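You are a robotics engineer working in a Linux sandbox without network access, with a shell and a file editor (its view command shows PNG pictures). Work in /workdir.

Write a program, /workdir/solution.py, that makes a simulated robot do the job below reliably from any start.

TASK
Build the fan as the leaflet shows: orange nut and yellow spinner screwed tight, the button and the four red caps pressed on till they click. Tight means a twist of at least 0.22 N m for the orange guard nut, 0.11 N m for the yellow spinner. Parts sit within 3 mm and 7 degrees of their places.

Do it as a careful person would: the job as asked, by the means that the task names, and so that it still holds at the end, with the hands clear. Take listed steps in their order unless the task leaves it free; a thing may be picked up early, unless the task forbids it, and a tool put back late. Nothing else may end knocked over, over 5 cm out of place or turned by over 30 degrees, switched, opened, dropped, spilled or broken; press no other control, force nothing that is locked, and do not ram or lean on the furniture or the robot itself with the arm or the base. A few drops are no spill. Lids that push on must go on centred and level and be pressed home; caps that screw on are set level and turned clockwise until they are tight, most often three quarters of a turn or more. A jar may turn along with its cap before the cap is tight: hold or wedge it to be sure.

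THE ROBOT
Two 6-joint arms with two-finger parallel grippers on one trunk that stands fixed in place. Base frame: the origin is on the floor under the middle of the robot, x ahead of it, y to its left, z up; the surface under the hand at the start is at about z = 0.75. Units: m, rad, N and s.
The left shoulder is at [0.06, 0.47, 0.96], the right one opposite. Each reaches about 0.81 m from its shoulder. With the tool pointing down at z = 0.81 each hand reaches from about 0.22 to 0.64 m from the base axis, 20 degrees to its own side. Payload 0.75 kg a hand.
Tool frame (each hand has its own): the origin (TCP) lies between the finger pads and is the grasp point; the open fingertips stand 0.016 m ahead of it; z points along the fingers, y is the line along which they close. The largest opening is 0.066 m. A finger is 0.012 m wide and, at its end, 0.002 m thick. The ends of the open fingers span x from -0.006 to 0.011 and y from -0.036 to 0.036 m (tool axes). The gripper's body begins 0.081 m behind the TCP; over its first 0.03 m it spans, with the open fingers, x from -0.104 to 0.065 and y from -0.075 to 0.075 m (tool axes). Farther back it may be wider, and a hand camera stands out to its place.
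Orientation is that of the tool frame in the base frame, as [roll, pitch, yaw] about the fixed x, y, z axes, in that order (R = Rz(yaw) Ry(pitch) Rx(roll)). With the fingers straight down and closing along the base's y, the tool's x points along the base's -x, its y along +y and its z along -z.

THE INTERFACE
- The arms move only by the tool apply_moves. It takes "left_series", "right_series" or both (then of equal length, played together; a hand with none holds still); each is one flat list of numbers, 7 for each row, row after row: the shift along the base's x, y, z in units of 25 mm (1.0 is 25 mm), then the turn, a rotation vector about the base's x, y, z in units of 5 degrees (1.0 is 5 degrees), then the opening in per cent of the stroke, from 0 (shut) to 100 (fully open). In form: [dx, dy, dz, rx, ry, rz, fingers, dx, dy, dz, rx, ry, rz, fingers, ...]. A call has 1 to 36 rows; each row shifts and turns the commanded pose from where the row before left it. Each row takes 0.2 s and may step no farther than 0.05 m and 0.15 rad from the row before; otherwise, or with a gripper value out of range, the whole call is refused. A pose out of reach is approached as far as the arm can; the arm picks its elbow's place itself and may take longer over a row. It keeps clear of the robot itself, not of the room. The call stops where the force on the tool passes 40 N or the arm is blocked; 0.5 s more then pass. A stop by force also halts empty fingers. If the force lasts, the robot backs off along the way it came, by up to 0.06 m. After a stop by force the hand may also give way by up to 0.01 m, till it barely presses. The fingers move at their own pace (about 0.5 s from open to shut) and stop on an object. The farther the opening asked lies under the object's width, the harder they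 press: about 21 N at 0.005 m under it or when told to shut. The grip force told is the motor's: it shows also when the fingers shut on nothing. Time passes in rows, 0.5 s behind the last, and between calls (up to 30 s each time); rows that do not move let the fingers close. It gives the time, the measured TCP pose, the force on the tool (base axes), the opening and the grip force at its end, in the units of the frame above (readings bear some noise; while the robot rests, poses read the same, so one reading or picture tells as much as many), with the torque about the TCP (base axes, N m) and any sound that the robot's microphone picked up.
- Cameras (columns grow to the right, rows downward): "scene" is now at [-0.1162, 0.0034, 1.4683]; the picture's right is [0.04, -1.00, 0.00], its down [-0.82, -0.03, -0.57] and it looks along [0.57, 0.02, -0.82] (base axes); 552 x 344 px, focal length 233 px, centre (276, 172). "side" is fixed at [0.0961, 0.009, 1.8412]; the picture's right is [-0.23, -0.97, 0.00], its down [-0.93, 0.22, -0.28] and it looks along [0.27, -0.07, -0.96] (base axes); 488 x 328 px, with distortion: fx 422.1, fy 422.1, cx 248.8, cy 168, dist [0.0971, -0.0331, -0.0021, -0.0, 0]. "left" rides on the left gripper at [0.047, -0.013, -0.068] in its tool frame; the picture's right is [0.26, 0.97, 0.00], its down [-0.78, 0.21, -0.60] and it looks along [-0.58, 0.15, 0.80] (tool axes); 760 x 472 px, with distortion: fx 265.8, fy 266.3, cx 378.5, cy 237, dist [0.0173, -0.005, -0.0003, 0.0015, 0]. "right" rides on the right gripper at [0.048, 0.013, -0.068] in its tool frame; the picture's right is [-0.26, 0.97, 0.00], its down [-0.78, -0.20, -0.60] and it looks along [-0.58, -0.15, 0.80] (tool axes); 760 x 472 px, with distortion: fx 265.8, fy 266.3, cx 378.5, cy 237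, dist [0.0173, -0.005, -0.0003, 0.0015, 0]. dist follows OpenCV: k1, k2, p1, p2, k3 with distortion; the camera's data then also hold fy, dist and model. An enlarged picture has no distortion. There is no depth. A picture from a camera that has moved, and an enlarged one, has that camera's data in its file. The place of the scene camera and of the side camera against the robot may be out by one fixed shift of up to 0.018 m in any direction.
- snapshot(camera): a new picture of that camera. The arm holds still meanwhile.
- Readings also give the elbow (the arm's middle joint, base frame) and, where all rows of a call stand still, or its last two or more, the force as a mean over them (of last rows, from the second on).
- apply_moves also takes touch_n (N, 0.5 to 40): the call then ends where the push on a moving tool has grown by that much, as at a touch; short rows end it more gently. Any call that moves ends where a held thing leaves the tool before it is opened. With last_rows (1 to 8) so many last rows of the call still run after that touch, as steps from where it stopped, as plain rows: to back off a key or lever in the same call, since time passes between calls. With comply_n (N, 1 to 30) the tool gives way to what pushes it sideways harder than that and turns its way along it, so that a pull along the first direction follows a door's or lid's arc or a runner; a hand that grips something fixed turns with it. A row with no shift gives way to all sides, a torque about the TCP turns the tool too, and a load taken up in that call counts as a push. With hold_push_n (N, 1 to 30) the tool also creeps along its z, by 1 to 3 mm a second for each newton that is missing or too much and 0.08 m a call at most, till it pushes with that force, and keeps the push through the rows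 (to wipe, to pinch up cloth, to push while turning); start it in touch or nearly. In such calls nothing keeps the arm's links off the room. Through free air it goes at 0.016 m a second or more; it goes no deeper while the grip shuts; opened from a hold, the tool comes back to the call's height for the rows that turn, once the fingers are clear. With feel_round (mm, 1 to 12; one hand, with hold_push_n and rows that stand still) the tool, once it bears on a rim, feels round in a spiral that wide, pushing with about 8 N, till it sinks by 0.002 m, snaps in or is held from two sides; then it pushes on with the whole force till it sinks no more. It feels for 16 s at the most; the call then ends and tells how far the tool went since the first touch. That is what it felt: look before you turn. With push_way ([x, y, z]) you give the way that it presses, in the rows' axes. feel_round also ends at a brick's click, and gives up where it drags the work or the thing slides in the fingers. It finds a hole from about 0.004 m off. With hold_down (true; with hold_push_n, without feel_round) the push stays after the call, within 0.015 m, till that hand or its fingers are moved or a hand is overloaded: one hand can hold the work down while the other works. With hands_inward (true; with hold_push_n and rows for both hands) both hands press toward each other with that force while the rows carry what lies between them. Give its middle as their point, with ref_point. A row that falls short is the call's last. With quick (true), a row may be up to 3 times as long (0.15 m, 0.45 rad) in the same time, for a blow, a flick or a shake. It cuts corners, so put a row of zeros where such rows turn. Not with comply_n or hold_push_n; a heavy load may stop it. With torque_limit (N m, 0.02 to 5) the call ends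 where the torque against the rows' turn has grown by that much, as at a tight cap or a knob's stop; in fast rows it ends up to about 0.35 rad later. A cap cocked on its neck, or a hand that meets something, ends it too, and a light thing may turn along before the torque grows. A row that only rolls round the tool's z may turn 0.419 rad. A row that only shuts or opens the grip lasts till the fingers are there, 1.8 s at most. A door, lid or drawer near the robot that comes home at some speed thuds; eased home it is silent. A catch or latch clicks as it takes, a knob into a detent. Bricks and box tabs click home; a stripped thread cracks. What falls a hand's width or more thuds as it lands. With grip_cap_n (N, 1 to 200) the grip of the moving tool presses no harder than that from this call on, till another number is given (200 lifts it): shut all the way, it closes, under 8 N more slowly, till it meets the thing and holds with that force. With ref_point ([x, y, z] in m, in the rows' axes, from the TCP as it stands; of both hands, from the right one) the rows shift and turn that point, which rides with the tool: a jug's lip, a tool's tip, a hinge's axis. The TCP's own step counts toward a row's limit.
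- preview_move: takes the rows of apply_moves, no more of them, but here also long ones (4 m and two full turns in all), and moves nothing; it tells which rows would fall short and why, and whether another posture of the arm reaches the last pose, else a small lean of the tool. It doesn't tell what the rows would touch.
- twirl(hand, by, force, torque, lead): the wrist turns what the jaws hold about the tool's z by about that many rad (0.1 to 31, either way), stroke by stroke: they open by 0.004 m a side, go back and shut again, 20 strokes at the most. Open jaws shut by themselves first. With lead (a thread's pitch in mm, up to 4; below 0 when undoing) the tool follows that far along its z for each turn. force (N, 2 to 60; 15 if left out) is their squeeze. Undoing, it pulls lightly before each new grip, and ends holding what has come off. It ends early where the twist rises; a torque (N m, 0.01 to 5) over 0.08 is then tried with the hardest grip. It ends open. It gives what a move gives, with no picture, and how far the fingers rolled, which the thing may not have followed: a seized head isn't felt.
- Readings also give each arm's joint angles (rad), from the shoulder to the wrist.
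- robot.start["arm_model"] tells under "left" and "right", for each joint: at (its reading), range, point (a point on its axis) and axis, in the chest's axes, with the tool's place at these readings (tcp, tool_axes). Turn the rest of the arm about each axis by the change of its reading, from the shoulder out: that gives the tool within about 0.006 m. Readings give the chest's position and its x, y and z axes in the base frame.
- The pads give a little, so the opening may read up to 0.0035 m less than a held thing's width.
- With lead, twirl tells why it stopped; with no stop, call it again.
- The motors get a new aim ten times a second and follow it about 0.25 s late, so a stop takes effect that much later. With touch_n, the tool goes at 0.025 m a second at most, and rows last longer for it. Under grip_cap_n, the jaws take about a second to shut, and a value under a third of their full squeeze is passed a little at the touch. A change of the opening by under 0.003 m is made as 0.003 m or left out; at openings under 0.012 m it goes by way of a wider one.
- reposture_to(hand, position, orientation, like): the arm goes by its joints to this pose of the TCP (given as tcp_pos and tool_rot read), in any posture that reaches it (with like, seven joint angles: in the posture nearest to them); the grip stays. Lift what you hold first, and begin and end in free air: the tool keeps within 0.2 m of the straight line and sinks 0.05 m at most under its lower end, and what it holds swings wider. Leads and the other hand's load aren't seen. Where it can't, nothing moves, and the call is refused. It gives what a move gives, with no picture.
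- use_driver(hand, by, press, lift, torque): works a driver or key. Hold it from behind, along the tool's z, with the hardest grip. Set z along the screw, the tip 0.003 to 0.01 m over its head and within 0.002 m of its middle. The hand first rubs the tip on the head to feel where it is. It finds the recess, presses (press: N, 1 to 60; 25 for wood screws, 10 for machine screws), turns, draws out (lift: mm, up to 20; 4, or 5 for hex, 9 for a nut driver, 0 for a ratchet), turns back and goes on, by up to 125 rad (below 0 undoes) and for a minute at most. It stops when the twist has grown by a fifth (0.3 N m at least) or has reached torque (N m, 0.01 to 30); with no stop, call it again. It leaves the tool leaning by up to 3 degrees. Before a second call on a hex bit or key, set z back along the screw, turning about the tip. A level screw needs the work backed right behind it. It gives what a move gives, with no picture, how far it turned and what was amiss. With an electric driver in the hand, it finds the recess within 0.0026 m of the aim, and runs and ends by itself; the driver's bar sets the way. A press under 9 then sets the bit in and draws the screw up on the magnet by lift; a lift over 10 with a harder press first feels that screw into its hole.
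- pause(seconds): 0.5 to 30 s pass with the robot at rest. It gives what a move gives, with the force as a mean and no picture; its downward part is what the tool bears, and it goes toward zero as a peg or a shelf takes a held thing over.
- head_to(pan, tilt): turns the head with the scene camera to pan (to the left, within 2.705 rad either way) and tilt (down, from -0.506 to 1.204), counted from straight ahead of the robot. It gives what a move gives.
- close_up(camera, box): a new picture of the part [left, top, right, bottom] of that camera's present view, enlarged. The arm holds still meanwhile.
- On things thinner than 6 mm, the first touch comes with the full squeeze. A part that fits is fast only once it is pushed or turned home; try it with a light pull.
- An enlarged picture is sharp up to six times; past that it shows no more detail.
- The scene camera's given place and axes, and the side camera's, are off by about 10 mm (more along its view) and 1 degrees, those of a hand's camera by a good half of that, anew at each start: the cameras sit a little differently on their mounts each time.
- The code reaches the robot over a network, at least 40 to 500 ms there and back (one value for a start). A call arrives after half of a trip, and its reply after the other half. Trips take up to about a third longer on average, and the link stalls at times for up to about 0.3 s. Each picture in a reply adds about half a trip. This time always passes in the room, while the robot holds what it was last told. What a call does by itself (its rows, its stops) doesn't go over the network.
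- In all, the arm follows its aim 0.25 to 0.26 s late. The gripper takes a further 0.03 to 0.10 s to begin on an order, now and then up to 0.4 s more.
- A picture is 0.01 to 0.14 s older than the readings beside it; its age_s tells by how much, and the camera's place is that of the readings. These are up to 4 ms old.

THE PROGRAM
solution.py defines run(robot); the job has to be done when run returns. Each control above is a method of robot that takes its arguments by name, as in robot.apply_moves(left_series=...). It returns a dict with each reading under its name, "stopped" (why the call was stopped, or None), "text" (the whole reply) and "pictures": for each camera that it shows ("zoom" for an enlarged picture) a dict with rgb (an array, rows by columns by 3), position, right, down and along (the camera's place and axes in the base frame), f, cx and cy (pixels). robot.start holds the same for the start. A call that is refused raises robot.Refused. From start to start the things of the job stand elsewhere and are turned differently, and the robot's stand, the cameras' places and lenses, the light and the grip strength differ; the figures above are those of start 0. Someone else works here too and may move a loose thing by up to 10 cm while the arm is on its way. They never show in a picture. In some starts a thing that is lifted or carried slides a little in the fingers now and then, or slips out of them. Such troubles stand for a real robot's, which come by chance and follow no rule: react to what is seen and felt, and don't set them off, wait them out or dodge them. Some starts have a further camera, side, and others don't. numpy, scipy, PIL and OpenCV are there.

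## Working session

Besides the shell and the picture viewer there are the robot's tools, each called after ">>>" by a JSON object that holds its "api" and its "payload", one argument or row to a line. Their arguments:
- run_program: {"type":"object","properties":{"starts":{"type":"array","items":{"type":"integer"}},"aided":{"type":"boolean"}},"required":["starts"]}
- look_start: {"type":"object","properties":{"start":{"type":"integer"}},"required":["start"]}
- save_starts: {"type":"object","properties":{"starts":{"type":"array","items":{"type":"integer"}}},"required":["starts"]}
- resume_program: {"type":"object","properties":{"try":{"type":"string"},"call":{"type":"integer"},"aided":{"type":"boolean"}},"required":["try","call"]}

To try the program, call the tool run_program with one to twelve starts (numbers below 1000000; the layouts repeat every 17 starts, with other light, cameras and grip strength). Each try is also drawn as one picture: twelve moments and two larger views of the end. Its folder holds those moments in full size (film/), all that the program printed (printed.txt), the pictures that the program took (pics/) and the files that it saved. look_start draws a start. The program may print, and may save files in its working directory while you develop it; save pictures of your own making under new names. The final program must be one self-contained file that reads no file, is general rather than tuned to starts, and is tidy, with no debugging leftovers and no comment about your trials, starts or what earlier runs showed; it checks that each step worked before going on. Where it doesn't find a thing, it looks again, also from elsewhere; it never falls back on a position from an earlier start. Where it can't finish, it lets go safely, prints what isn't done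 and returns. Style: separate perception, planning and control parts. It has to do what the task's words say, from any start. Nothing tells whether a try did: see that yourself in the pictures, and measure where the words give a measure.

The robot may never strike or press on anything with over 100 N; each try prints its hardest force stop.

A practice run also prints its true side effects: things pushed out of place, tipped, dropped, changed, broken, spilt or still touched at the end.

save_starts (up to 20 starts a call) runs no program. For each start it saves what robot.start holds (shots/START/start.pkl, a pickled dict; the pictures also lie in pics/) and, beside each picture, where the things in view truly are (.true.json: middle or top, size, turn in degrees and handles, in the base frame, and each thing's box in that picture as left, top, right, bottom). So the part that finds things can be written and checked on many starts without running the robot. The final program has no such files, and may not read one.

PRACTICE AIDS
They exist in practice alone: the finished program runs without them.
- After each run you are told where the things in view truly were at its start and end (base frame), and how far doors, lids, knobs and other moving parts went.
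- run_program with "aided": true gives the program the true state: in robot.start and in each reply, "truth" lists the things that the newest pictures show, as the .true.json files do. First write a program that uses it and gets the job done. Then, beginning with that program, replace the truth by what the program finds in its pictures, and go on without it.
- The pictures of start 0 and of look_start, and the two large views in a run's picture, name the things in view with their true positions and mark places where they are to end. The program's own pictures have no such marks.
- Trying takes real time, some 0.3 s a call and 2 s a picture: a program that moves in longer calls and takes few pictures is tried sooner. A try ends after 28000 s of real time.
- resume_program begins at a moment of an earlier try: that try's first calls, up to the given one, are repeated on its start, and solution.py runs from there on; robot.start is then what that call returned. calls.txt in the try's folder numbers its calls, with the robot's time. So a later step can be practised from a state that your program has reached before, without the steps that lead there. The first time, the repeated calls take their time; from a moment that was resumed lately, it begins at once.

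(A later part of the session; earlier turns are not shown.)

```bash
cd /workdir && cat src/g_calibration.py src/j_station.py; python dev/lint.py; python dev/build.py final; wc solution.py; grep -n "open(\|pickle\|truth\|import " solution.py
```

```text
# ======================================================================================
# Perception: where the cameras and the joints truly stand
# ======================================================================================

JOINT_DOUBT = np.array([1.0, 1.0, 1.0, 2.0, 2.0, 2.0]) * DEG
HAND_MOUNT_DOUBT = np.repeat([6 * MM, 0.6 * DEG], 3)
SCENE_MOUNT_DOUBT = np.repeat([20 * MM, 1.2 * DEG], 3)


class Lens:
    """A camera's true place, on a hand's tool or else in the room, and the errors of that arm's readings."""

    def __init__(self, told, chain=None):
        self.told, self.chain = told, chain
        self.errors = np.zeros(12)      # the step from the told mount to the true one; true less read joint angles
        self.doubt = np.r_[HAND_MOUNT_DOUBT if chain else SCENE_MOUNT_DOUBT, JOINT_DOUBT]
        self.gains = np.ones(3)
        if chain:
            chain.errors = self.errors[6:]

    @property
    def mount(self):
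        return nudged(self.told, self.errors[:6])

    def angles(self, view):
        return self.chain.solve(view.told @ inverse(self.told)) + self.chain.errors

    def carrier(self, view):
        """The true pose of what carried the camera when it took a view."""
        return self.chain.forward(self.angles(view)) if self.chain else np.eye(4)

    def shot(self, views, opening=None):
        fingers = [(finger_mesh(opening), inverse(self.mount))] if self.chain else []
        carrier = self.carrier(views[0])
        return Shot(views, carrier @ self.mount, carrier, fingers)

    def slopes(self, view, point):
        """How the errors shift and turn a thing that is seen at a point."""
        carrier, slope = self.carrier(view), np.zeros((6, 12))
        axes = carrier[:3, :3]
        slope[:3, :3] = slope[3:, 3:6] = axes
        slope[:3, 3:6] = np.cross(axes.T, point - (carrier @ self.mount)[:3, 3]).T
        if self.chain:
            slope[:, 6:] = self.chain.jacobian(self.angles(view), apply(inverse(carrier), point))
        return slope


@dataclass
class Sighting:
    """A fit in a camera's frame: of a part at rest, or of the hand's own fingers if part is None."""
    lens: Lens
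    view: View
    fit: Fit
    part: object = None


def sight_fingers(lens, view, opening, first):
    """A sighting of the fingers, which a first look has to seek in a wider range; None if they do not show well."""
    mesh, guess = finger_mesh(opening), inverse(lens.mount)
    offsets = level_grid(np.zeros(3), [8.5 * MM * first] * 2, 8 * MM).reshape(-1, 3)
    cover, reach = spread(8 * MM, 1 * DEG), 6 * MM if first else 3 * MM
    fits = [fit_shape([view], mesh, guess, cover, (), reach, shifted(guess, offset)) for offset in offsets]
    best = max(fits, key=lambda fit: fit.share)
    return Sighting(lens, view, best) if best.share > 0.8 else None


def sight_landmark(lens, shot, part, others, within):
    """A sighting of a large part that may be this far from its known place; None if it does not show well."""
    seen, view = apply(inverse(shot.camera), part.place[:3, 3]), shot.views[0]
    if seen[2] < 0.05 or not view.inside(view.project(seen), 20) or (lens.chain and length(seen) > 0.5):
        return None
    guess = part.place
    if within > 12 * MM:
        found = search(shot, part.kind, np.r_[guess[:2, 3], BOARD_TOP], (within, within),
                       heading(guess[:3, 0]) + np.arange(-2, 3) * 0.08)
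        if not found or found[0][0] < LEAST_SCORE[part.kind]:
            return None
        guess = found[0][1]
    fit = measure(shot, part.kind, guess, others, 20 * MM, 5 * DEG, min(within, 10 * MM))
    good = fit.share > LEAST_SHARE and fit.count > 50
    return Sighting(lens, view, fit.moved(inverse(shot.camera)), part) if good else None


def sighting_terms(sighting):
    """How far a sighting puts its thing from where it is thought to be; the slope and covariance of that."""
    lens, view = sighting.lens, sighting.view
    carrier = lens.carrier(view)
    seen = sighting.fit.moved(carrier @ lens.mount)
    slope, distance = lens.slopes(view, seen.place[:3, 3]), length(sighting.fit.place[:3, 3])
    if sighting.part is None:
        slope[:, 6:] = 0
        return difference(seen.place, carrier), slope, seen.cover + spread(0.1 * MM, 1 * DEG)
    cover = seen.cover + spread(0.15 * MM + distance / 1000, 0.2 * DEG)
    ray = seen.place[:3, 3] - (carrier @ lens.mount)[:3, 3]
    cover[:3, :3] += np.outer(ray, ray) / 400 ** 2
    return difference(seen.place, sighting.part.place), slope, cover


def calibrate(lenses, sightings):
    """Finds the errors of all lenses and the poses of the sighted parts, which stand on the board as a rule."""
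    parts = list(dict.fromkeys(s.part for s in sightings if s.part))
    first = dict(zip(lenses + parts, np.cumsum([0] + [12] * len(lenses) + [6] * len(parts))))
    size = 12 * len(lenses) + 6 * len(parts)
    for tolerance in (1e3, 30, 10, 4, 2, 2, 2):
        normal, right = np.eye(size) * 1e-3, np.zeros(size)

        def add(miss, cover, slopes, robust=True):
            slope = np.zeros((len(miss), size))
            for thing, block in slopes.items():
                slope[:, first[thing]:first[thing] + block.shape[1]] = block
            weight = np.linalg.inv(cover)
            if robust:
                weight /= 1 + miss @ weight @ miss / len(miss) / tolerance ** 2
            normal[:] += slope.T @ weight @ slope
            right[:] -= slope.T @ weight @ miss

        for lens in lenses:
            add(lens.errors, np.diag(lens.doubt ** 2), {lens: np.eye(12)}, robust=False)
        for part in parts:
            lean = rotvec(rot_between(UP, part.place[:3, 2]))[:2]
            add(np.r_[part.place[2, 3] - BOARD_TOP, lean], np.diag([0.7 * MM, 0.15 * DEG, 0.15 * DEG]) ** 2,
                {part: np.eye(6)[2:5]})
        for sighting in sightings:
            miss, slope, cover = sighting_terms(sighting)
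            add(miss, cover, {sighting.lens: slope, **({sighting.part: -np.eye(6)} if sighting.part else {})})
        step = np.linalg.solve(normal, right)
        for lens in lenses:
            lens.errors += step[first[lens]:][:12]
        for part in parts:
            part.place = nudged(part.place, step[first[part]:][:6])

# ======================================================================================
# Planning: where to build the fan
# ======================================================================================

EDGE_MARGIN = 68 * MM       # how far inside the board's edge the shaft has to stay
SCREW_LOOK = 25 * MM        # how high over its grip the hand looks at a part that it is going to screw on
HANDLE_COSTS = {FOOT: 0, NUT: 10, SPINNER: 30}      # drawing the fan by a part that is screwed on may loosen that


def screwing_pose(chain, step, foot_place, wrist=0.0):
    """The tool right over a part on the shaft, its fingertips clear of what the part comes down on."""
    point = apply(foot_place, step.home[:3, 3] + (6 * MM + FINGER_SECTIONS[-1, 0]) * UP)
    return pose(point, facing(heading(point - chain.shoulder) - wrist)) @ pose([-1 * MM, 0, 0])


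def screwing_cost(chain, step, foot_place):
    """What it costs an arm to screw a part on. It wants reach to spare, since the fan shifts a little in the work."""
    tool = screwing_pose(chain, step, foot_place)
    return float(chain.strain(tool) + 15 * shortfall(chain.spare(tool), 45 * MM) ** 2)


def least_screwing_cost(chains, step, foot_place):
    return min(screwing_cost(chain, step, foot_place) for chain in chains.values()) if step.twist else 0.0


def brink_cost(world, station):
    """A cost for a station near the board's edge, over which the fan may creep or tip while it is worked on."""
    return 45 * float(shortfall(-world.beyond_board(station[:3, 3]), 100 * MM)) ** 3


def waypoints(start, end, count):
    return [nudged(start, difference(end, start) * share) for share in np.linspace(0, 1, count)]


def stands_at(world, station):
    motion = difference(station, world.foot.place)
    return length(motion[:3]) < 12 * MM and length(motion[3:]) < 6 * DEG


def lane_to(world, station):
    """Points that the foot's sole sweeps on its way to a station."""
    sole = FOOT.cloud[FOOT.cloud[:, 2] < 6 * MM][::8]
    return np.vstack([apply(place, sole) for place in waypoints(world.foot.place, station, 6)])


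def in_the_way(world, station):
    if stands_at(world, station):
        return []
    lane = cKDTree(lane_to(world, station)[:, :2])
    return [part for part in world.loose if lane.query(part.place[:2, 3])[0] < part.kind.radius + 15 * MM]


def station_cost(chains, world, station, picks):
    """An estimate of what it costs to do the steps that are left with the foot at a station."""
    steps = world.steps_left
    cost = brink_cost(world, station) + sum(least_screwing_cost(chains, step, station) for step in steps)
    blocking, unused = in_the_way(world, station) if np.isfinite(cost) else [], list(world.loose)
    for step in steps:
        if not np.isfinite(cost):
            break
        seats, options = {side: seat_costs_by_way(chain, step, station) for side, chain in chains.items()}, {}
        for part in (part for part in unused if part.kind is step.kind):
            fetcher = min(chains, key=lambda side: length(part.place[:3, 3] - chains[side].shoulder))
            relays = [seats[side].min() + RELAY_COST * (1 + 2 * (side != fetcher) + (part.kind not in SMALL))
                      for side in chains]
            overhung = length((part.place - station)[:2, 3]) < 0.14 + part.kind.radius / 2 and step not in STEPS[:2]
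            direct = [(picks[side, part] + seats[side]).min() for side in chains]
            options[part] = min(relays if overhung or part in blocking else relays + direct)
        if options:
            part = min(options, key=options.get)
            cost += options[part]
            unused.remove(part)
    motion = difference(station, world.foot.place)
    return cost + RELAY_COST * (not stands_at(world, station)) + 6 * length(motion[:3]) + 2 * length(motion[3:])


def is_trapped(chains, world, part):
    """Whether no hand can get at a loose part."""
    tools, obstacles = part.place @ holds_of(part.kind)[1], Obstacles(world)
    return all(np.isinf(pick_costs(chain, part.kind, tools, obstacles)).all() for chain in chains.values())


def likely_stations(chains, world):
    """Places for the foot that promise well, with the estimates of their costs; its present place comes first."""
    here, reach = world.foot.place, BOARD_HALF - EDGE_MARGIN
    fanless = world.with_foot_at(lifted(here, -1.0))
    obstacles = Obstacles(fanless)
    picks = {(side, part): pick_costs(chain, part.kind, part.place @ holds_of(part.kind)[1], obstacles).min(1)
             for side, chain in chains.items() for part in world.loose}
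    trapped = [part for part in world.loose if is_trapped(chains, world, part) > is_trapped(chains, fanless, part)]
    grid = np.stack(np.meshgrid(np.linspace(-1, 1, 13), np.linspace(-1, 1, 45), [0]), -1).reshape(-1, 3)
    points = [point for point in apply(world.board, grid * np.r_[reach, 0]) if length(point - here[:3, 3]) < 0.3]
    turns = np.arange(-2, 3) * 18 * DEG if handle_of(world).kind is FOOT else [0.0]
    stations = [pose(point, rot_z(heading(here[:3, 0]) + turn)) for point in points for turn in turns]
    likely = [(station_cost(chains, world, here, picks), here)]
    options = [(station_cost(chains, world, station, picks), station) for station in stations]
    for cost, station in sorted(options, key=lambda option: option[0]):
        if len(likely) == 9 or not np.isfinite(cost):
            break
        if (all(length(difference(station, other) * [1, 1, 1, 0, 0, 0.05]) > 35 * MM for _, other in likely[1:])
                and not any(part in in_the_way(world, station) or is_trapped(chains, world.with_foot_at(station), part)
                            for part in trapped)):
            likely.append((cost, station))
    return likely


def handle_of(world):
    """The part by which the fan can be drawn along, if there is one."""
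    last = world.fan[-1]
    return world.foot if last.kind in (FOOT, BUTTON, REAR) else last if last.kind in (NUT, SPINNER) else None


def plan_drag(chains, world, station):
    """How to draw the fan to a station, or else as far towards it as one hold allows."""
    handle = handle_of(world)
    kind, (tilts, holds) = handle.kind, holds_of(handle.kind)
    obstacles, here = Obstacles(world), world.foot.place
    tools = handle.place @ holds
    starts = {side: pick_costs(chain, kind, tools[:, :, None], obstacles)[..., 0] + tilt_cost(tilts)[:, None]
              for side, chain in chains.items()}
    for share in (1.0, 0.7, 0.5, 0.3):
        motion, plans = nudged(here, difference(station, here) * share) @ inverse(here), []
        for side, chain in chains.items():
            costs = starts[side] + chain.strain(lifted(motion @ tools, 25 * MM)) + chain.strain(lifted(tools, 25 * MM))
            costs[np.abs(chain.solve(motion @ tools) - chain.solve(tools)).max(-1) > 2] = np.inf
            best = np.unravel_index(np.argmin(costs), costs.shape)
            plans.append(Transfer(costs[best] + HANDLE_COSTS[kind], side, handle, holds[best], motion @ handle.place))
        if cheapest(plans).part:
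            return cheapest(plans)
    return NO_TRANSFER


def plan_clearing(chains, world, station):
    """A relay for a part that is in the foot's way or hard to fit from where it is; none when nothing is left."""
    blocking, lane = in_the_way(world, station), [lane_to(world, station)]
    for part in sorted(world.loose, key=lambda part: part.kind.radius):
        cost = np.inf if part in blocking else Prospect(chains, world, part, station).cost(part.place)
        if cost > RELAY_COST:
            plan = (plan_relay if np.isfinite(cost) else plan_fetching)(chains, world, part, station, lane)
            if plan.cost + 1 < cost:
                return plan
    return NO_TRANSFER


def plan_next(chains, world, station):
    """The next transfer of the job. Parts are laid out before the rear guard goes on and before the fan is moved."""
    step, there = world.steps_left[0], stands_at(world, station)
    station = world.foot.place if there else station
    parts = [part for part in world.loose if part.kind is step.kind]
    fitting = plan_fitting(chains, world, parts, step)
    if step.kind is BUTTON and fitting.cost < 2.5:
        return fitting
    if step.kind is REAR or not there:
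        plan = plan_clearing(chains, world, station)
        if plan.part:
            return plan
    if not there:
        return NO_TRANSFER if in_the_way(world, station) else plan_drag(chains, world, station)
    if fitting.cost < 2 * RELAY_COST:
        return fitting
    relay = cheapest(plan_fetching(chains, world, part, station) for part in parts)
    return relay if relay.cost + RELAY_COST < fitting.cost else fitting


def rehearse(chains, world, station, limit):
    """Plans the rest of the job on a copy of the world. Gives its cost, in which steps left undone weigh heavily."""
    world, cost = world.copy(), brink_cost(world, station)
    while world.steps_left and cost < limit:
        plan = plan_next(chains, world, station)
        if not plan.part:
            break
        if plan.step:
            plan.part.place = world.seat(plan.step)
            world.fit(plan.part, plan.step)
            cost += least_screwing_cost(chains, plan.step, world.foot.place)
        elif plan.part in world.fan:
            world.move_fan(plan.spot @ inverse(plan.part.place))
        else:
            plan.part.place = settled(plan.part.kind, plan.spot)
        cost += plan.cost if plan.step else RELAY_COST + plan.cost / 2
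    return cost + 100 * len(world.steps_left)


def plan_station(chains, world):
    """Where the foot should stand for the rest of the job, which may be where it is."""
    best, least = world.foot.place, np.inf
    for estimate, station in likely_stations(chains, world) if handle_of(world) else []:
        if estimate < least:
            cost = rehearse(chains, world, station, min(least, 100))
            if cost < least:
                best, least = station, cost
    return best
unused def run
3037 lines
  3036  18755 150641 solution.py
6:import contextlib
7:import functools
8:import itertools
9:from dataclasses import dataclass, field, replace
11:import cv2
12:import numpy as np
13:from scipy import fft, ndimage
14:from scipy.spatial import cKDTree
15:from scipy.spatial.transform import Rotation
```

>>> {"api": "run_program", "payload": {
  "starts": [107,108,109,110,111,112,113,114,115,116,117,118],
  "aided": false
}}

```text
start 107: the program ran to its end; ended at 1412 s after 953 calls; force stops 0; side effects: none; picture: runs/082_start107/film.png
truly, at the start (base frame, m): fan foot with motor middle [0.53, 0.045, 0.835], turned -88.0 degrees; rear guard middle [0.6, 0.36, 0.785], turned -90.0 degrees; blue propeller middle [0.47, 0.215, 0.771], turned -90.0 degrees; front guard middle [0.6, -0.24, 0.785], turned -90.0 degrees; black push button middle [0.412, -0.086, 0.766], turned 163.0 degrees; orange guard nut middle [0.67, -0.108, 0.764], turned 105.0 degrees; yellow spinner middle [0.572, -0.115, 0.768], turned -73.0 degrees; red guard cap middle [0.396, -0.299, 0.766], turned 127.0 degrees; red guard cap middle [0.439, -0.306, 0.766], turned 59.0 degrees; red guard cap middle [0.486, -0.261, 0.766], turned -147.0 degrees; red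 guard cap middle [0.474, -0.204, 0.766], turned 80.0 degrees; fan parts board middle [0.545, 0.06, 0.754], turned -90.0 degrees
truly, at the end (base frame, m): fan foot with motor middle [0.442, -0.091, 0.834], turned -101.0 degrees; rear guard middle [0.47, -0.097, 0.879], turned -101.0 degrees; blue propeller middle [0.47, -0.098, 0.888], turned 3.0 degrees; front guard middle [0.469, -0.097, 0.922], turned -11.0 degrees; black push button middle [0.373, -0.079, 0.786], turned 91.0 degrees; orange guard nut middle [0.47, -0.098, 0.862], turned 18.0 degrees; yellow spinner middle [0.47, -0.098, 0.913], turned 54.0 degrees; red guard cap middle [0.525, -0.179, 0.908], turned -111.0 degrees; red guard cap middle [0.387, -0.152, 0.906], turned 103.0 degrees; red guard cap middle [0.551, -0.042, 0.908], turned 124.0 degrees; red guard cap middle [0.414, -0.015, 0.906], turned 104.0 degrees; clothes peg middle [0.611, -0.629, 0.86], turned -89.0 degrees; clothes peg jaw middle [0.638, -0.629, 0.86], turned to -0.0 degrees (shut 0.0, open 18.0); clothes peg middle [0.649, -0.629, 0.86], turned -92.0 degrees
truly, parts that move: clothes peg jaw turns from 0 (shut) to 18 (open) degrees: -0 at the start, -0 to -0 on the way, -0 at the end; clothes peg jaw turns from 0 (shut) to 18 (open) degrees: -0 at the start, -0 to -0 on the way, -0 at the end; clothes peg jaw turns from 0 (shut) to 18 (open) degrees: -0 at the start, -0 to -0 on the way, -0 at the end; clothes peg jaw turns from 0 (shut) to 18 (open) degrees: -0 at the start, -0 to -0 on the way, -0 at the end; tumble dryer water tank slides from 0 (shut) to 200 (open) mm: 0 at the start, 0 to 0 on the way, 0 at the end; clothes peg jaw turns from 0 (shut) to 18 (open) degrees: -0 at the start, -0 to -0 on the way, -0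 at the end; clothes peg jaw turns from 0 (shut) to 18 (open) degrees: -0 at the start, -0 to -0 on the way, -0 at the end
Setback: the rear guard is not where it was.
Setback: the rear guard cannot be brought to its seat as it lies in the hand.
The fan is built.

start 108: the program ran to its end; ended at 1299 s after 790 calls; force stops 0; side effects: none; picture: runs/082_start108/film.png
truly, at the start (base frame, m): fan foot with motor middle [0.456, -0.039, 0.835], turned -90.0 degrees; rear guard middle [0.544, 0.177, 0.785], turned 1.0 degrees; blue propeller middle [0.37, 0.115, 0.771], turned -90.0 degrees; front guard middle [0.473, -0.449, 0.785], turned -76.0 degrees; black push button middle [0.296, -0.074, 0.766], turned 90.0 degrees; orange guard nut middle [0.515, -0.185, 0.764], turned -90.0 degrees; yellow spinner middle [0.3, -0.12, 0.768], turned 160.0 degrees; red guard cap middle [0.302, -0.23, 0.766], turned -114.0 degrees; red guard cap middle [0.424, -0.306, 0.766], turned -49.0 degrees; red guard cap middle [0.306, -0.434, 0.766], turned 41.0 degrees; red guard cap middle [0.315, -0.476, 0.759], turned -70.0 degrees; fan parts board middle [0.445, -0.04, 0.754], turned -90.0 degrees; desk fan leaflet middle [0.766, -0.06, 0.883], turned -89.0 degrees
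truly, at the end (base frame, m): fan foot with motor middle [0.351, -0.039, 0.835], turned -135.0 degrees; rear guard middle [0.371, -0.061, 0.88], turned -135.0 degrees; blue propeller middle [0.371, -0.061, 0.888], turned 152.0 degrees; front guard middle [0.371, -0.061, 0.922], turned -45.0 degrees; black push button middle [0.3, 0.01, 0.788], turned 130.0 degrees; orange guard nut middle [0.371, -0.06, 0.862], turned -91.0 degrees; yellow spinner middle [0.371, -0.06, 0.913], turned 162.0 degrees; red guard cap middle [0.272, -0.06, 0.908], turned 104.0 degrees; red guard cap middle [0.37, -0.16, 0.908], turned -162.0 degrees; red guard cap middle [0.47, -0.061, 0.908], turned -142.0 degrees; red guard cap middle [0.371, 0.038, 0.908], turned -162.0 degrees; clothes peg jaw middle [0.5, -0.729, 0.86], turned to -0.0 degrees (shut 0.0, open 18.0); clothes peg middle [0.511, -0.729, 0.86], turned -89.0 degrees; clothes peg jaw middle [0.538, -0.729, 0.86], turned to -0.0 degrees (shut 0.0, open 18.0); clothes peg middle [0.549, -0.729, 0.86], turned -92.0 degrees; clothes peg jaw middle [0.583, -0.73, 0.86], turned to -0.0 degrees (shut 0.0, open 18.0)
truly, parts that move: clothes peg jaw turns from 0 (shut) to 18 (open) degrees: -0 at the start, -0 to -0 on the way, -0 at the end; clothes peg jaw turns from 0 (shut) to 18 (open) degrees: -0 at the start, -0 to -0 on the way, -0 at the end; clothes peg jaw turns from 0 (shut) to 18 (open) degrees: -0 at the start, -0 to -0 on the way, -0 at the end; tumble dryer water tank slides from 0 (shut) to 200 (open) mm: 0 at the start, 0 to 0 on the way, 0 at the end
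Setback: the button is not where it was.
Setback: the left hand finds no free way.
The fan is built.

start 109: the program ran to its end; ended at 1571 s after 838 calls; force stops 0; side effects: none; picture: runs/082_start109/film.png
truly, at the start (base frame, m): fan foot with motor middle [0.486, 0.095, 0.835], turned 82.0 degrees; rear guard middle [0.55, 0.41, 0.785], turned -90.0 degrees; blue propeller middle [0.42, 0.265, 0.771], turned -90.0 degrees; front guard middle [0.621, -0.241, 0.784], turned -127.0 degrees; black push button middle [0.466, -0.029, 0.766], turned -123.0 degrees; orange guard nut middle [0.586, -0.041, 0.764], turned -114.0 degrees; yellow spinner middle [0.378, -0.093, 0.768], turned 105.0 degrees; red guard cap middle [0.346, -0.211, 0.766], turned -108.0 degrees; red guard cap middle [0.376, -0.31, 0.758], turned -5.0 degrees; red guard cap middle [0.47, -0.122, 0.766], turned -161.0 degrees; red guard cap middle [0.437, -0.265, 0.766], turned 79.0 degrees; fan parts board middle [0.495, 0.11, 0.754], turned -90.0 degrees
truly, at the end (base frame, m): fan foot with motor middle [0.426, 0.062, 0.835], turned 34.0 degrees; rear guard middle [0.41, 0.086, 0.88], turned -146.0 degrees; blue propeller middle [0.41, 0.087, 0.888], turned -95.0 degrees; front guard middle [0.41, 0.086, 0.922], turned -56.0 degrees; black push button middle [0.466, 0.004, 0.788], turned -166.0 degrees; orange guard nut middle [0.411, 0.087, 0.862], turned -112.0 degrees; yellow spinner middle [0.411, 0.087, 0.913], turned 60.0 degrees; red guard cap middle [0.43, 0.184, 0.908], turned 172.0 degrees; red guard cap middle [0.507, 0.067, 0.908], turned -40.0 degrees; red guard cap middle [0.391, -0.011, 0.908], turned -129.0 degrees; red guard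 cap middle [0.313, 0.106, 0.908], turned -99.0 degrees; clothes peg jaw middle [0.55, -0.579, 0.86], turned to -0.0 degrees (shut 0.0, open 18.0); clothes peg middle [0.561, -0.579, 0.86], turned -89.0 degrees; clothes peg middle [0.549, -0.668, 0.86], turned -85.0 degrees; clothes peg jaw middle [0.588, -0.579, 0.86], turned to -0.0 degrees (shut 0.0, open 18.0); clothes peg middle [0.599, -0.579, 0.86], turned -92.0 degrees
truly, parts that move: clothes peg jaw turns from 0 (shut) to 18 (open) degrees: -0 at the start, -0 to -0 on the way, -0 at the end; clothes peg jaw turns from 0 (shut) to 18 (open) degrees: -0 at the start, -0 to -0 on the way, -0 at the end; clothes peg jaw turns from 0 (shut) to 18 (open) degrees: -0 at the start, -0 to -0 on the way, -0 at the end; clothes peg jaw turns from 0 (shut) to 18 (open) degrees: -0 at the start, -0 to -0 on the way, -0 at the end; tumble dryer water tank slides from 0 (shut) to 200 (open) mm: 0 at the start, 0 to 0 on the way, 0 at the end; clothes peg jaw turns from 0 (shut) to 18 (open) degrees: -0 at the start, -0 to -0 on the way, -0 at the end; clothes peg jaw turns from 0 (shut) to 18 (open) degrees: -0 at the start, -0 to -0 on the way, -0 at the end; clothes peg jaw turns from 0 (shut) to 18 (open) degrees: -0 at the start, -0 to -0 on the way, -0 at the end
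Setback: the right arm stopped: stopped in row 1 (right hand): the held thing left the tool; the commanded pose is now the measured one.
The fan is built.

start 110: the program ran to its end; ended at 1373 s after 787 calls; force stops 0; side effects: none; picture: runs/082_start110/film.png
truly, at the start (base frame, m): fan foot with motor middle [0.555, 0.012, 0.835], turned -90.0 degrees; rear guard middle [0.599, 0.362, 0.785], turned 86.0 degrees; blue propeller middle [0.47, 0.165, 0.771], turned -90.0 degrees; front guard middle [0.636, -0.345, 0.785], turned 18.0 degrees; black push button middle [0.497, -0.133, 0.766], turned 62.0 degrees; orange guard nut middle [0.615, -0.135, 0.764], turned -90.0 degrees; yellow spinner middle [0.431, -0.159, 0.768], turned 33.0 degrees; red guard cap middle [0.563, -0.173, 0.766], turned 161.0 degrees; red guard cap middle [0.409, -0.264, 0.766], turned -122.0 degrees; red guard cap middle [0.401, -0.23, 0.766], turned -170.0 degrees; red guard cap middle [0.464, -0.384, 0.766], turned 78.0 degrees; fan parts board middle [0.545, 0.01, 0.754], turned -90.0 degrees
truly, at the end (base frame, m): fan foot with motor middle [0.439, -0.093, 0.835], turned -135.0 degrees; rear guard middle [0.459, -0.115, 0.88], turned -45.0 degrees; blue propeller middle [0.459, -0.115, 0.888], turned -24.0 degrees; front guard middle [0.459, -0.115, 0.922], turned 45.0 degrees; black push button middle [0.388, -0.045, 0.788], turned -12.0 degrees; orange guard nut middle [0.459, -0.115, 0.862], turned -140.0 degrees; yellow spinner middle [0.459, -0.115, 0.913], turned 38.0 degrees; red guard cap middle [0.558, -0.115, 0.908], turned 32.0 degrees; red guard cap middle [0.459, -0.016, 0.908], turned -117.0 degrees; red guard cap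 middle [0.46, -0.214, 0.908], turned -127.0 degrees; red guard cap middle [0.36, -0.116, 0.908], turned 68.0 degrees; clothes peg middle [0.611, -0.679, 0.86], turned -89.0 degrees; clothes peg jaw middle [0.639, -0.679, 0.86], turned to -0.0 degrees (shut 0.0, open 18.0)
truly, parts that move: clothes peg jaw turns from 0 (shut) to 18 (open) degrees: -0 at the start, -0 to -0 on the way, -0 at the end; clothes peg jaw turns from 0 (shut) to 18 (open) degrees: -0 at the start, -0 to -0 on the way, -0 at the end; clothes peg jaw turns from 0 (shut) to 18 (open) degrees: -0 at the start, -0 to -0 on the way, -0 at the end; tumble dryer water tank slides from 0 (shut) to 200 (open) mm: 0 at the start, 0 to 0 on the way, 0 at the end; clothes peg jaw turns from 0 (shut) to 18 (open) degrees: -0 at the start, -0 to -0 on the way, -0 at the end; clothes peg jaw turns from 0 (shut) to 18 (open) degrees: -0 at the start, -0 to -0 on the way, -0 at the end
The fan is built.

start 111: the program ran to its end; ended at 1128 s after 705 calls; force stops 0; side effects: none; picture: runs/082_start111/film.png
truly, at the start (base frame, m): fan foot with motor middle [0.456, -0.039, 0.835], turned -90.0 degrees; rear guard middle [0.5, 0.26, 0.785], turned -90.0 degrees; blue propeller middle [0.37, 0.115, 0.771], turned -90.0 degrees; front guard middle [0.564, -0.386, 0.785], turned 29.0 degrees; black push button middle [0.292, -0.006, 0.766], turned -169.0 degrees; orange guard nut middle [0.586, -0.182, 0.764], turned 124.0 degrees; yellow spinner middle [0.294, -0.114, 0.768], turned -51.0 degrees; red guard cap middle [0.295, -0.411, 0.766], turned 100.0 degrees; red guard cap middle [0.38, -0.399, 0.766], turned 116.0 degrees; red guard cap middle [0.395, -0.482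, 0.759], turned -45.0 degrees; red guard cap middle [0.339, -0.426, 0.766], turned -139.0 degrees; fan parts board middle [0.445, -0.04, 0.754], turned -90.0 degrees
truly, at the end (base frame, m): fan foot with motor middle [0.34, -0.062, 0.835], turned -113.0 degrees; rear guard middle [0.366, -0.075, 0.879], turned -23.0 degrees; blue propeller middle [0.366, -0.075, 0.888], turned -47.0 degrees; front guard middle [0.366, -0.074, 0.922], turned 67.0 degrees; black push button middle [0.275, -0.036, 0.786], turned -125.0 degrees; orange guard nut middle [0.366, -0.075, 0.862], turned 125.0 degrees; yellow spinner middle [0.365, -0.075, 0.913], turned -57.0 degrees; red guard cap middle [0.329, 0.017, 0.906], turned -2.0 degrees; red guard cap middle [0.273, -0.112, 0.906], turned 132.0 degrees; red guard cap middle [0.402, -0.167, 0.908], turned 72.0 degrees; red guard cap middle [0.457, -0.038, 0.908], turned 4.0 degrees; clothes peg middle [0.549, -0.729, 0.86], turned -92.0 degrees; clothes peg jaw middle [0.583, -0.73, 0.86], turned to -0.0 degrees (shut 0.0, open 18.0); clothes peg middle [0.499, -0.818, 0.86], turned -85.0 degrees; clothes peg middle [0.593, -0.729, 0.86], turned -91.0 degrees; tumble dryer water tank middle [0.508, -0.762, 0.768], slid to 0.0 (shut 0.0, open 0.2)
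truly, parts that move: clothes peg jaw turns from 0 (shut) to 18 (open) degrees: -0 at the start, -0 to -0 on the way, -0 at the end; clothes peg jaw turns from 0 (shut) to 18 (open) degrees: -0 at the start, -0 to -0 on the way, -0 at the end; tumble dryer water tank slides from 0 (shut) to 200 (open) mm: 0 at the start, 0 to 0 on the way, 0 at the end; clothes peg jaw turns from 0 (shut) to 18 (open) degrees: -0 at the start, -0 to -0 on the way, -0 at the end; clothes peg jaw turns from 0 (shut) to 18 (open) degrees: -0 at the start, -0 to -0 on the way, -0 at the end
The fan is built.

start 112: the program ran to its end; ended at 1338 s after 923 calls; force stops 0; side effects: none; picture: runs/082_start112/film.png
truly, at the start (base frame, m): fan foot with motor middle [0.506, 0.111, 0.835], turned -90.0 degrees; rear guard middle [0.55, 0.41, 0.785], turned -90.0 degrees; blue propeller middle [0.373, 0.34, 0.771], turned 178.0 degrees; front guard middle [0.609, -0.223, 0.785], turned -73.0 degrees; black push button middle [0.343, 0.067, 0.766], turned -127.0 degrees; orange guard nut middle [0.595, -0.046, 0.764], turned -45.0 degrees; yellow spinner middle [0.342, -0.088, 0.768], turned -134.0 degrees; red guard cap middle [0.443, -0.089, 0.766], turned -66.0 degrees; red guard cap middle [0.366, -0.184, 0.766], turned 38.0 degrees; red guard cap middle [0.418, -0.182, 0.766], turned -7.0 degrees; red guard cap middle [0.41, -0.282, 0.766], turned 75.0 degrees; fan parts board middle [0.495, 0.11, 0.754], turned -90.0 degrees
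truly, at the end (base frame, m): fan foot with motor middle [0.383, -0.038, 0.835], turned -117.0 degrees; rear guard middle [0.408, -0.051, 0.879], turned -117.0 degrees; blue propeller middle [0.408, -0.052, 0.888], turned -129.0 degrees; front guard middle [0.408, -0.051, 0.922], turned -27.0 degrees; black push button middle [0.32, -0.007, 0.786], turned -85.0 degrees; orange guard nut middle [0.409, -0.052, 0.862], turned -10.0 degrees; yellow spinner middle [0.408, -0.052, 0.913], turned 140.0 degrees; red guard cap middle [0.502, -0.021, 0.908], turned 134.0 degrees; red guard cap middle [0.438, -0.145, 0.908], turned 113.0 degrees; red guard cap middle [0.378, 0.043, 0.906], turned -33.0 degrees; red guard cap middle [0.313, -0.081, 0.906], turned -123.0 degrees; clothes peg jaw middle [0.55, -0.579, 0.86], turned to -0.0 degrees (shut 0.0, open 18.0); clothes peg middle [0.561, -0.579, 0.86], turned -89.0 degrees; clothes peg middle [0.549, -0.668, 0.86], turned -85.0 degrees; clothes peg jaw middle [0.588, -0.579, 0.86], turned to -0.0 degrees (shut 0.0, open 18.0); clothes peg middle [0.599, -0.579, 0.86], turned -92.0 degrees
truly, parts that move: clothes peg jaw turns from 0 (shut) to 18 (open) degrees: -0 at the start, -0 to -0 on the way, -0 at the end; clothes peg jaw turns from 0 (shut) to 18 (open) degrees: -0 at the start, -0 to -0 on the way, -0 at the end; clothes peg jaw turns from 0 (shut) to 18 (open) degrees: -0 at the start, -0 to -0 on the way, -0 at the end; clothes peg jaw turns from 0 (shut) to 18 (open) degrees: -0 at the start, -0 to -0 on the way, -0 at the end; clothes peg jaw turns from 0 (shut) to 18 (open) degrees: -0 at the start, -0 to -0 on the way, -0 at the end; clothes peg jaw turns from 0 (shut) to 18 (open) degrees: -0 at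 the start, -0 to -0 on the way, -0 at the end; tumble dryer water tank slides from 0 (shut) to 200 (open) mm: 0 at the start, 0 to 0 on the way, 0 at the end
The fan is built.

start 113: the program ran to its end; ended at 1401 s after 913 calls; force stops 0; side effects: none; picture: runs/082_start113/film.png
truly, at the start (base frame, m): fan foot with motor middle [0.527, 0.018, 0.835], turned 179.0 degrees; rear guard middle [0.5, 0.31, 0.785], turned -90.0 degrees; blue propeller middle [0.37, 0.165, 0.771], turned -90.0 degrees; front guard middle [0.554, -0.361, 0.784], turned 114.0 degrees; black push button middle [0.281, -0.171, 0.763], turned 16.0 degrees; orange guard nut middle [0.517, -0.181, 0.764], turned -88.0 degrees; yellow spinner middle [0.292, -0.013, 0.768], turned -148.0 degrees; red guard cap middle [0.377, -0.054, 0.766], turned 64.0 degrees; red guard cap middle [0.305, -0.223, 0.766], turned -11.0 degrees; red guard cap middle [0.395, -0.236, 0.766], turned -117.0 degrees; red guard cap middle [0.301, -0.316, 0.766], turned -54.0 degrees; fan parts board middle [0.445, 0.01, 0.754], turned -90.0 degrees
truly, at the end (base frame, m): fan foot with motor middle [0.391, -0.039, 0.835], turned 149.0 degrees; rear guard middle [0.375, -0.063, 0.88], turned 149.0 degrees; blue propeller middle [0.375, -0.064, 0.888], turned -33.0 degrees; front guard middle [0.374, -0.063, 0.922], turned 149.0 degrees; black push button middle [0.426, 0.022, 0.788], turned -117.0 degrees; orange guard nut middle [0.375, -0.064, 0.862], turned -20.0 degrees; yellow spinner middle [0.375, -0.064, 0.913], turned -133.0 degrees; red guard cap middle [0.35, 0.033, 0.908], turned -169.0 degrees; red guard cap middle [0.399, -0.159, 0.908], turned -162.0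 degrees; red guard cap middle [0.471, -0.039, 0.908], turned 153.0 degrees; red guard cap middle [0.279, -0.087, 0.908], turned -72.0 degrees; clothes peg jaw middle [0.5, -0.679, 0.86], turned to -0.0 degrees (shut 0.0, open 18.0); clothes peg middle [0.511, -0.679, 0.86], turned -89.0 degrees; clothes peg jaw middle [0.538, -0.679, 0.86], turned to -0.0 degrees (shut 0.0, open 18.0); clothes peg middle [0.549, -0.679, 0.86], turned -92.0 degrees; clothes peg jaw middle [0.583, -0.68, 0.86], turned to -0.0 degrees (shut 0.0, open 18.0)
truly, parts that move: clothes peg jaw turns from 0 (shut) to 18 (open) degrees: -0 at the start, -0 to -0 on the way, -0 at the end; clothes peg jaw turns from 0 (shut) to 18 (open) degrees: -0 at the start, -0 to -0 on the way, -0 at the end; clothes peg jaw turns from 0 (shut) to 18 (open) degrees: -0 at the start, -0 to -0 on the way, -0 at the end; clothes peg jaw turns from 0 (shut) to 18 (open) degrees: -0 at the start, -0 to -0 on the way, -0 at the end; clothes peg jaw turns from 0 (shut) to 18 (open) degrees: -0 at the start, -0 to -0 on the way, -0 at the end; clothes peg jaw turns from 0 (shut) to 18 (open) degrees: -0 at the start, -0 to -0 on the way, -0 at the end
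Setback: the fingers shut to 0 mm on the spinner.
The fan is built.

start 114: the program ran to its end; ended at 1560 s after 827 calls; force stops 0; side effects: none; picture: runs/082_start114/film.png
truly, at the start (base frame, m): fan foot with motor middle [0.536, 0.165, 0.835], turned -90.0 degrees; rear guard middle [0.5, 0.46, 0.785], turned -90.0 degrees; blue propeller middle [0.37, 0.315, 0.771], turned -90.0 degrees; front guard middle [0.548, -0.224, 0.784], turned 32.0 degrees; black push button middle [0.298, -0.019, 0.766], turned 140.0 degrees; orange guard nut middle [0.544, -0.009, 0.764], turned -71.0 degrees; yellow spinner middle [0.358, 0.002, 0.768], turned 33.0 degrees; red guard cap middle [0.34, 0.091, 0.766], turned -11.0 degrees; red guard cap middle [0.302, -0.165, 0.766], turned -111.0 degrees; red guard cap middle [0.322, -0.228, 0.766], turned 70.0 degrees; red guard cap middle [0.369, -0.103, 0.766], turned 162.0 degrees; fan parts board middle [0.445, 0.16, 0.754], turned -90.0 degrees
truly, at the end (base frame, m): fan foot with motor middle [0.36, 0.031, 0.835], turned -54.0 degrees; rear guard middle [0.385, 0.047, 0.88], turned -145.0 degrees; blue propeller middle [0.385, 0.047, 0.888], turned 162.0 degrees; front guard middle [0.385, 0.048, 0.922], turned 125.0 degrees; black push button middle [0.303, -0.011, 0.788], turned 178.0 degrees; orange guard nut middle [0.385, 0.047, 0.862], turned 133.0 degrees; yellow spinner middle [0.385, 0.047, 0.913], turned 77.0 degrees; red guard cap middle [0.482, 0.031, 0.908], turned -172.0 degrees; red guard cap middle [0.368, -0.05, 0.908], turned -37.0 degrees; red guard cap middle [0.402, 0.145, 0.908], turned -73.0 degrees; red guard cap middle [0.287, 0.064, 0.908], turned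 7.0 degrees; clothes peg jaw middle [0.5, -0.529, 0.86], turned to -0.0 degrees (shut 0.0, open 18.0); clothes peg middle [0.511, -0.529, 0.86], turned -89.0 degrees; clothes peg middle [0.499, -0.618, 0.86], turned -85.0 degrees; clothes peg jaw middle [0.539, -0.529, 0.86], turned to -0.0 degrees (shut 0.0, open 18.0); clothes peg middle [0.549, -0.529, 0.86], turned -92.0 degrees
truly, parts that move: clothes peg jaw turns from 0 (shut) to 18 (open) degrees: -0 at the start, -0 to -0 on the way, -0 at the end; clothes peg jaw turns from 0 (shut) to 18 (open) degrees: -0 at the start, -0 to -0 on the way, -0 at the end; clothes peg jaw turns from 0 (shut) to 18 (open) degrees: -0 at the start, -0 to -0 on the way, -0 at the end; clothes peg jaw turns from 0 (shut) to 18 (open) degrees: -0 at the start, -0 to -0 on the way, -0 at the end; clothes peg jaw turns from 0 (shut) to 18 (open) degrees: -0 at the start, -0 to -0 on the way, -0 at the end; tumble dryer water tank slides from 0 (shut) to 200 (open) mm: 0 at the start, 0 to 0 on the way, 0 at the end; clothes peg jaw turns from 0 (shut) to 18 (open) degrees: -0 at the start, -0 to -0 on the way, -0 at the end
Setback: the cap is not where it was.
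The fan is built.

start 115: the program ran to its end; ended at 1528 s after 823 calls; force stops 0; side effects: none; picture: runs/082_start115/film.png
truly, at the start (base frame, m): fan foot with motor middle [0.456, 0.161, 0.835], turned -90.0 degrees; rear guard middle [0.5, 0.46, 0.785], turned -90.0 degrees; blue propeller middle [0.37, 0.315, 0.771], turned -90.0 degrees; front guard middle [0.52, -0.147, 0.785], turned 100.0 degrees; black push button middle [0.301, -0.046, 0.766], turned 148.0 degrees; orange guard nut middle [0.558, 0.009, 0.764], turned 4.0 degrees; yellow spinner middle [0.298, 0.194, 0.768], turned 65.0 degrees; red guard cap middle [0.431, -0.013, 0.766], turned 4.0 degrees; red guard cap middle [0.379, -0.075, 0.766], turned -42.0 degrees; red guard cap middle [0.365, -0.186, 0.766], turned -137.0 degrees; red guard cap middle [0.333, -0.271, 0.759], turned -74.0 degrees; fan parts board middle [0.445, 0.16, 0.754], turned -90.0 degrees
truly, at the end (base frame, m): fan foot with motor middle [0.339, -0.012, 0.835], turned -145.0 degrees; rear guard middle [0.355, -0.038, 0.88], turned 124.0 degrees; blue propeller middle [0.355, -0.037, 0.888], turned -33.0 degrees; front guard middle [0.355, -0.038, 0.922], turned -56.0 degrees; black push button middle [0.298, 0.045, 0.788], turned -51.0 degrees; orange guard nut middle [0.355, -0.037, 0.862], turned 179.0 degrees; yellow spinner middle [0.355, -0.037, 0.913], turned 108.0 degrees; red guard cap middle [0.258, -0.02, 0.908], turned 63.0 degrees; red guard cap middle [0.452, -0.056, 0.908], turned -170.0 degrees; red guard cap middle [0.373, 0.06, 0.908], turned 172.0 degrees; red guard cap middle [0.337, -0.135, 0.908], turned -24.0 degrees; clothes peg jaw middle [0.5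, -0.529, 0.86], turned to -0.0 degrees (shut 0.0, open 18.0); clothes peg middle [0.511, -0.529, 0.86], turned -89.0 degrees; clothes peg middle [0.499, -0.618, 0.86], turned -85.0 degrees; clothes peg jaw middle [0.538, -0.529, 0.86], turned to -0.0 degrees (shut 0.0, open 18.0); clothes peg middle [0.549, -0.529, 0.86], turned -92.0 degrees
truly, parts that move: tumble dryer water tank slides from 0 (shut) to 200 (open) mm: 0 at the start, 0 to 0 on the way, 0 at the end; clothes peg jaw turns from 0 (shut) to 18 (open) degrees: -0 at the start, -0 to -0 on the way, -0 at the end; clothes peg jaw turns from 0 (shut) to 18 (open) degrees: -0 at the start, -0 to -0 on the way, -0 at the end; clothes peg jaw turns from 0 (shut) to 18 (open) degrees: -0 at the start, -0 to -0 on the way, -0 at the end; clothes peg jaw turns from 0 (shut) to 18 (open) degrees: -0 at the start, -0 to -0 on the way, -0 at the end; clothes peg jaw turns from 0 (shut) to 18 (open) degrees: -0 at the start, -0 to -0 on the way, -0 at the end; clothes peg jaw turns from 0 (shut) to 18 (open) degrees: -0 at the start, -0 to -0 on the way, -0 at the end
Setback: the right hand finds no free way.
The fan is built.

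start 116: the program ran to its end; ended at 1408 s after 799 calls; force stops 0; side effects: none; picture: runs/082_start116/film.png
truly, at the start (base frame, m): fan foot with motor middle [0.456, 0.111, 0.835], turned -90.0 degrees; rear guard middle [0.498, 0.49, 0.785], turned -170.0 degrees; blue propeller middle [0.453, 0.288, 0.771], turned -164.0 degrees; front guard middle [0.534, -0.271, 0.784], turned -152.0 degrees; black push button middle [0.417, -0.074, 0.766], turned 16.0 degrees; orange guard nut middle [0.582, -0.105, 0.764], turned -153.0 degrees; yellow spinner middle [0.353, -0.067, 0.768], turned 25.0 degrees; red guard cap middle [0.299, -0.149, 0.766], turned 30.0 degrees; red guard cap middle [0.477, -0.12, 0.766], turned -101.0 degrees; red guard cap middle [0.512, -0.111, 0.766], turned 90.0 degrees; red guard cap middle [0.329, -0.263, 0.766], turned -45.0 degrees; clothes peg middle [0.499, -0.756, 0.86], turned -90.0 degrees; clothes peg middle [0.499, -0.668, 0.86], turned -85.0 degrees; clothes peg jaw middle [0.532, -0.665, 0.86], turned to -0.0 degrees (shut 0.0, open 18.0); clothes peg middle [0.542, -0.665, 0.86], turned -93.0 degrees; clothes peg middle [0.511, -0.579, 0.86], turned -89.0 degrees
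truly, at the end (base frame, m): fan foot with motor middle [0.353, 0.099, 0.835], turned -104.0 degrees; rear guard middle [0.382, 0.09, 0.88], turned 166.0 degrees; blue propeller middle [0.382, 0.09, 0.888], turned 168.0 degrees; front guard middle [0.382, 0.09, 0.922], turned -14.0 degrees; black push button middle [0.284, 0.114, 0.788], turned 68.0 degrees; orange guard nut middle [0.381, 0.09, 0.862], turned 154.0 degrees; yellow spinner middle [0.381, 0.09, 0.913], turned -10.0 degrees; red guard cap middle [0.467, 0.141, 0.908], turned -14.0 degrees; red guard cap middle [0.331, 0.175, 0.908], turned -35.0 degrees; red guard cap middle [0.297, 0.039, 0.908], turned 92.0 degrees; red guard cap middle [0.433, 0.005, 0.908], turned -159.0 degrees; clothes peg jaw middle [0.5, -0.579, 0.86], turned to -0.0 degrees (shut 0.0, open 18.0); clothes peg middle [0.511, -0.579, 0.86], turned -89.0 degrees; clothes peg jaw middle [0.538, -0.579, 0.86], turned to -0.0 degrees (shut 0.0, open 18.0); clothes peg middle [0.499, -0.668, 0.86], turned -85.0 degrees; clothes peg middle [0.549, -0.579, 0.86], turned -92.0 degrees
truly, parts that move: clothes peg jaw turns from 0 (shut) to 18 (open) degrees: -0 at the start, -0 to -0 on the way, -0 at the end; clothes peg jaw turns from 0 (shut) to 18 (open) degrees: -0 at the start, -0 to -0 on the way, -0 at the end; clothes peg jaw turns from 0 (shut) to 18 (open) degrees: -0 at the start, -0 to -0 on the way, -0 at the end; clothes peg jaw turns from 0 (shut) to 18 (open) degrees: -0 at the start, -0 to -0 on the way, -0 at the end; clothes peg jaw turns from 0 (shut) to 18 (open) degrees: -0 at the start, -0 to -0 on the way, -0 at the end; clothes peg jaw turns from 0 (shut) to 18 (open) degrees: -0 at the start, -0 to -0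 on the way, -0 at the end; tumble dryer water tank slides from 0 (shut) to 200 (open) mm: 0 at the start, 0 to 0 on the way, 0 at the end
Setback: the nut cannot be brought to its seat as it lies in the hand.
Setback: the nut is not where it was.
The fan is built.

start 117: the program ran to its end; ended at 1055 s after 750 calls; force stops 0; side effects: none; picture: runs/082_start117/film.png
truly, at the start (base frame, m): fan foot with motor middle [0.455, 0.061, 0.835], turned -90.0 degrees; rear guard middle [0.5, 0.405, 0.785], turned 176.0 degrees; blue propeller middle [0.37, 0.215, 0.771], turned -90.0 degrees; front guard middle [0.53, -0.258, 0.785], turned 14.0 degrees; black push button middle [0.295, -0.254, 0.766], turned 145.0 degrees; orange guard nut middle [0.569, -0.093, 0.764], turned -20.0 degrees; yellow spinner middle [0.359, -0.057, 0.768], turned 53.0 degrees; red guard cap middle [0.292, 0.078, 0.766], turned 100.0 degrees; red guard cap middle [0.336, -0.349, 0.759], turned -91.0 degrees; red guard cap middle [0.377, -0.197, 0.766], turned 92.0 degrees; red guard cap middle [0.376, -0.281, 0.766], turned -18.0 degrees; fan parts board middle [0.445, 0.06, 0.754], turned -90.0 degrees
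truly, at the end (base frame, m): fan foot with motor middle [0.332, -0.037, 0.835], turned -122.0 degrees; rear guard middle [0.356, -0.053, 0.879], turned 149.0 degrees; blue propeller middle [0.357, -0.053, 0.888], turned 134.0 degrees; front guard middle [0.356, -0.053, 0.922], turned 59.0 degrees; black push button middle [0.272, -0.001, 0.786], turned 19.0 degrees; orange guard nut middle [0.356, -0.053, 0.862], turned -4.0 degrees; yellow spinner middle [0.356, -0.053, 0.913], turned 78.0 degrees; red guard cap middle [0.331, 0.043, 0.906], turned 111.0 degrees; red guard cap middle [0.38, -0.149, 0.908], turned -3.0 degrees; red guard cap middle [0.452, -0.029, 0.908], turned 4.0 degrees; red guard cap middle [0.26, -0.077, 0.906], turned -51.0 degrees; clothes peg jaw middle [0.5, -0.629, 0.86], turned to -0.0 degrees (shut 0.0, open 18.0); clothes peg middle [0.511, -0.629, 0.86], turned -89.0 degrees; clothes peg jaw middle [0.539, -0.629, 0.86], turned to -0.0 degrees (shut 0.0, open 18.0); clothes peg middle [0.549, -0.629, 0.86], turned -92.0 degrees; clothes peg jaw middle [0.583, -0.629, 0.86], turned to -0.0 degrees (shut 0.0, open 18.0)
truly, parts that move: clothes peg jaw turns from 0 (shut) to 18 (open) degrees: -0 at the start, -0 to -0 on the way, -0 at the end; clothes peg jaw turns from 0 (shut) to 18 (open) degrees: -0 at the start, -0 to -0 on the way, -0 at the end; clothes peg jaw turns from 0 (shut) to 18 (open) degrees: -0 at the start, -0 to -0 on the way, -0 at the end; tumble dryer water tank slides from 0 (shut) to 200 (open) mm: 0 at the start, 0 to 0 on the way, 0 at the end; clothes peg jaw turns from 0 (shut) to 18 (open) degrees: -0 at the start, -0 to -0 on the way, -0 at the end; clothes peg jaw turns from 0 (shut) to 18 (open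) degrees: -0 at the start, -0 to -0 on the way, -0 at the end; clothes peg jaw turns from 0 (shut) to 18 (open) degrees: -0 at the start, -0 to -0 on the way, -0 at the end; clothes peg jaw turns from 0 (shut) to 18 (open) degrees: -0 at the start, -0 to -0 on the way, -0 at the end
Setback: the fan is not where it was.
The fan is built.

start 118: the program ran to its end; ended at 1114 s after 773 calls; force stops 0; side effects: none; picture: runs/082_start118/film.png
truly, at the start (base frame, m): fan foot with motor middle [0.456, 0.011, 0.835], turned -90.0 degrees; rear guard middle [0.5, 0.31, 0.785], turned -90.0 degrees; blue propeller middle [0.37, 0.165, 0.771], turned -90.0 degrees; front guard middle [0.539, -0.327, 0.785], turned -7.0 degrees; black push button middle [0.328, -0.014, 0.766], turned 74.0 degrees; orange guard nut middle [0.607, -0.137, 0.763], turned 80.0 degrees; yellow spinner middle [0.35, -0.153, 0.768], turned 159.0 degrees; red guard cap middle [0.313, 0.028, 0.766], turned 91.0 degrees; red guard cap middle [0.387, -0.426, 0.759], turned 113.0 degrees; red guard cap middle [0.376, -0.272, 0.766], turned -94.0 degrees; red guard cap middle [0.306, -0.22, 0.766], turned -36.0 degrees; fan parts board middle [0.445, 0.01, 0.754], turned -90.0 degrees
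truly, at the end (base frame, m): fan foot with motor middle [0.335, -0.015, 0.835], turned -118.0 degrees; rear guard middle [0.36, -0.03, 0.879], turned -120.0 degrees; blue propeller middle [0.36, -0.03, 0.888], turned -61.0 degrees; front guard middle [0.36, -0.029, 0.922], turned 60.0 degrees; black push button middle [0.272, 0.016, 0.786], turned 59.0 degrees; orange guard nut middle [0.36, -0.03, 0.862], turned -77.0 degrees; yellow spinner middle [0.359, -0.03, 0.913], turned 116.0 degrees; red guard cap middle [0.333, 0.066, 0.906], turned 79.0 degrees; red guard cap middle [0.386, -0.125, 0.908], turned 38.0 degrees; red guard cap middle [0.264, -0.056, 0.906], turned -109.0 degrees; red guard cap middle [0.455, -0.003, 0.908], turned -175.0 degrees; clothes peg middle [0.511, -0.679, 0.86], turned -89.0 degrees; clothes peg jaw middle [0.538, -0.679, 0.86], turned to -0.0 degrees (shut 0.0, open 18.0); clothes peg middle [0.549, -0.679, 0.86], turned -92.0 degrees; clothes peg jaw middle [0.583, -0.68, 0.86], turned to -0.0 degrees (shut 0.0, open 18.0); clothes peg middle [0.593, -0.679, 0.86], turned -91.0 degrees
truly, parts that move: clothes peg jaw turns from 0 (shut) to 18 (open) degrees: -0 at the start, -0 to -0 on the way, -0 at the end; clothes peg jaw turns from 0 (shut) to 18 (open) degrees: -0 at the start, -0 to -0 on the way, -0 at the end; clothes peg jaw turns from 0 (shut) to 18 (open) degrees: -0 at the start, -0 to -0 on the way, -0 at the end; clothes peg jaw turns from 0 (shut) to 18 (open) degrees: -0 at the start, -0 to -0 on the way, -0 at the end; tumble dryer water tank slides from 0 (shut) to 200 (open) mm: 0 at the start, 0 to 0 on the way, 0 at the end; clothes peg jaw turns from 0 (shut) to 18 (open) degrees: -0 at the start,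 -0 to -0 on the way, -0 at the end; clothes peg jaw turns from 0 (shut) to 18 (open) degrees: -0 at the start, -0 to -0 on the way, -0 at the end
The fan is built.
```

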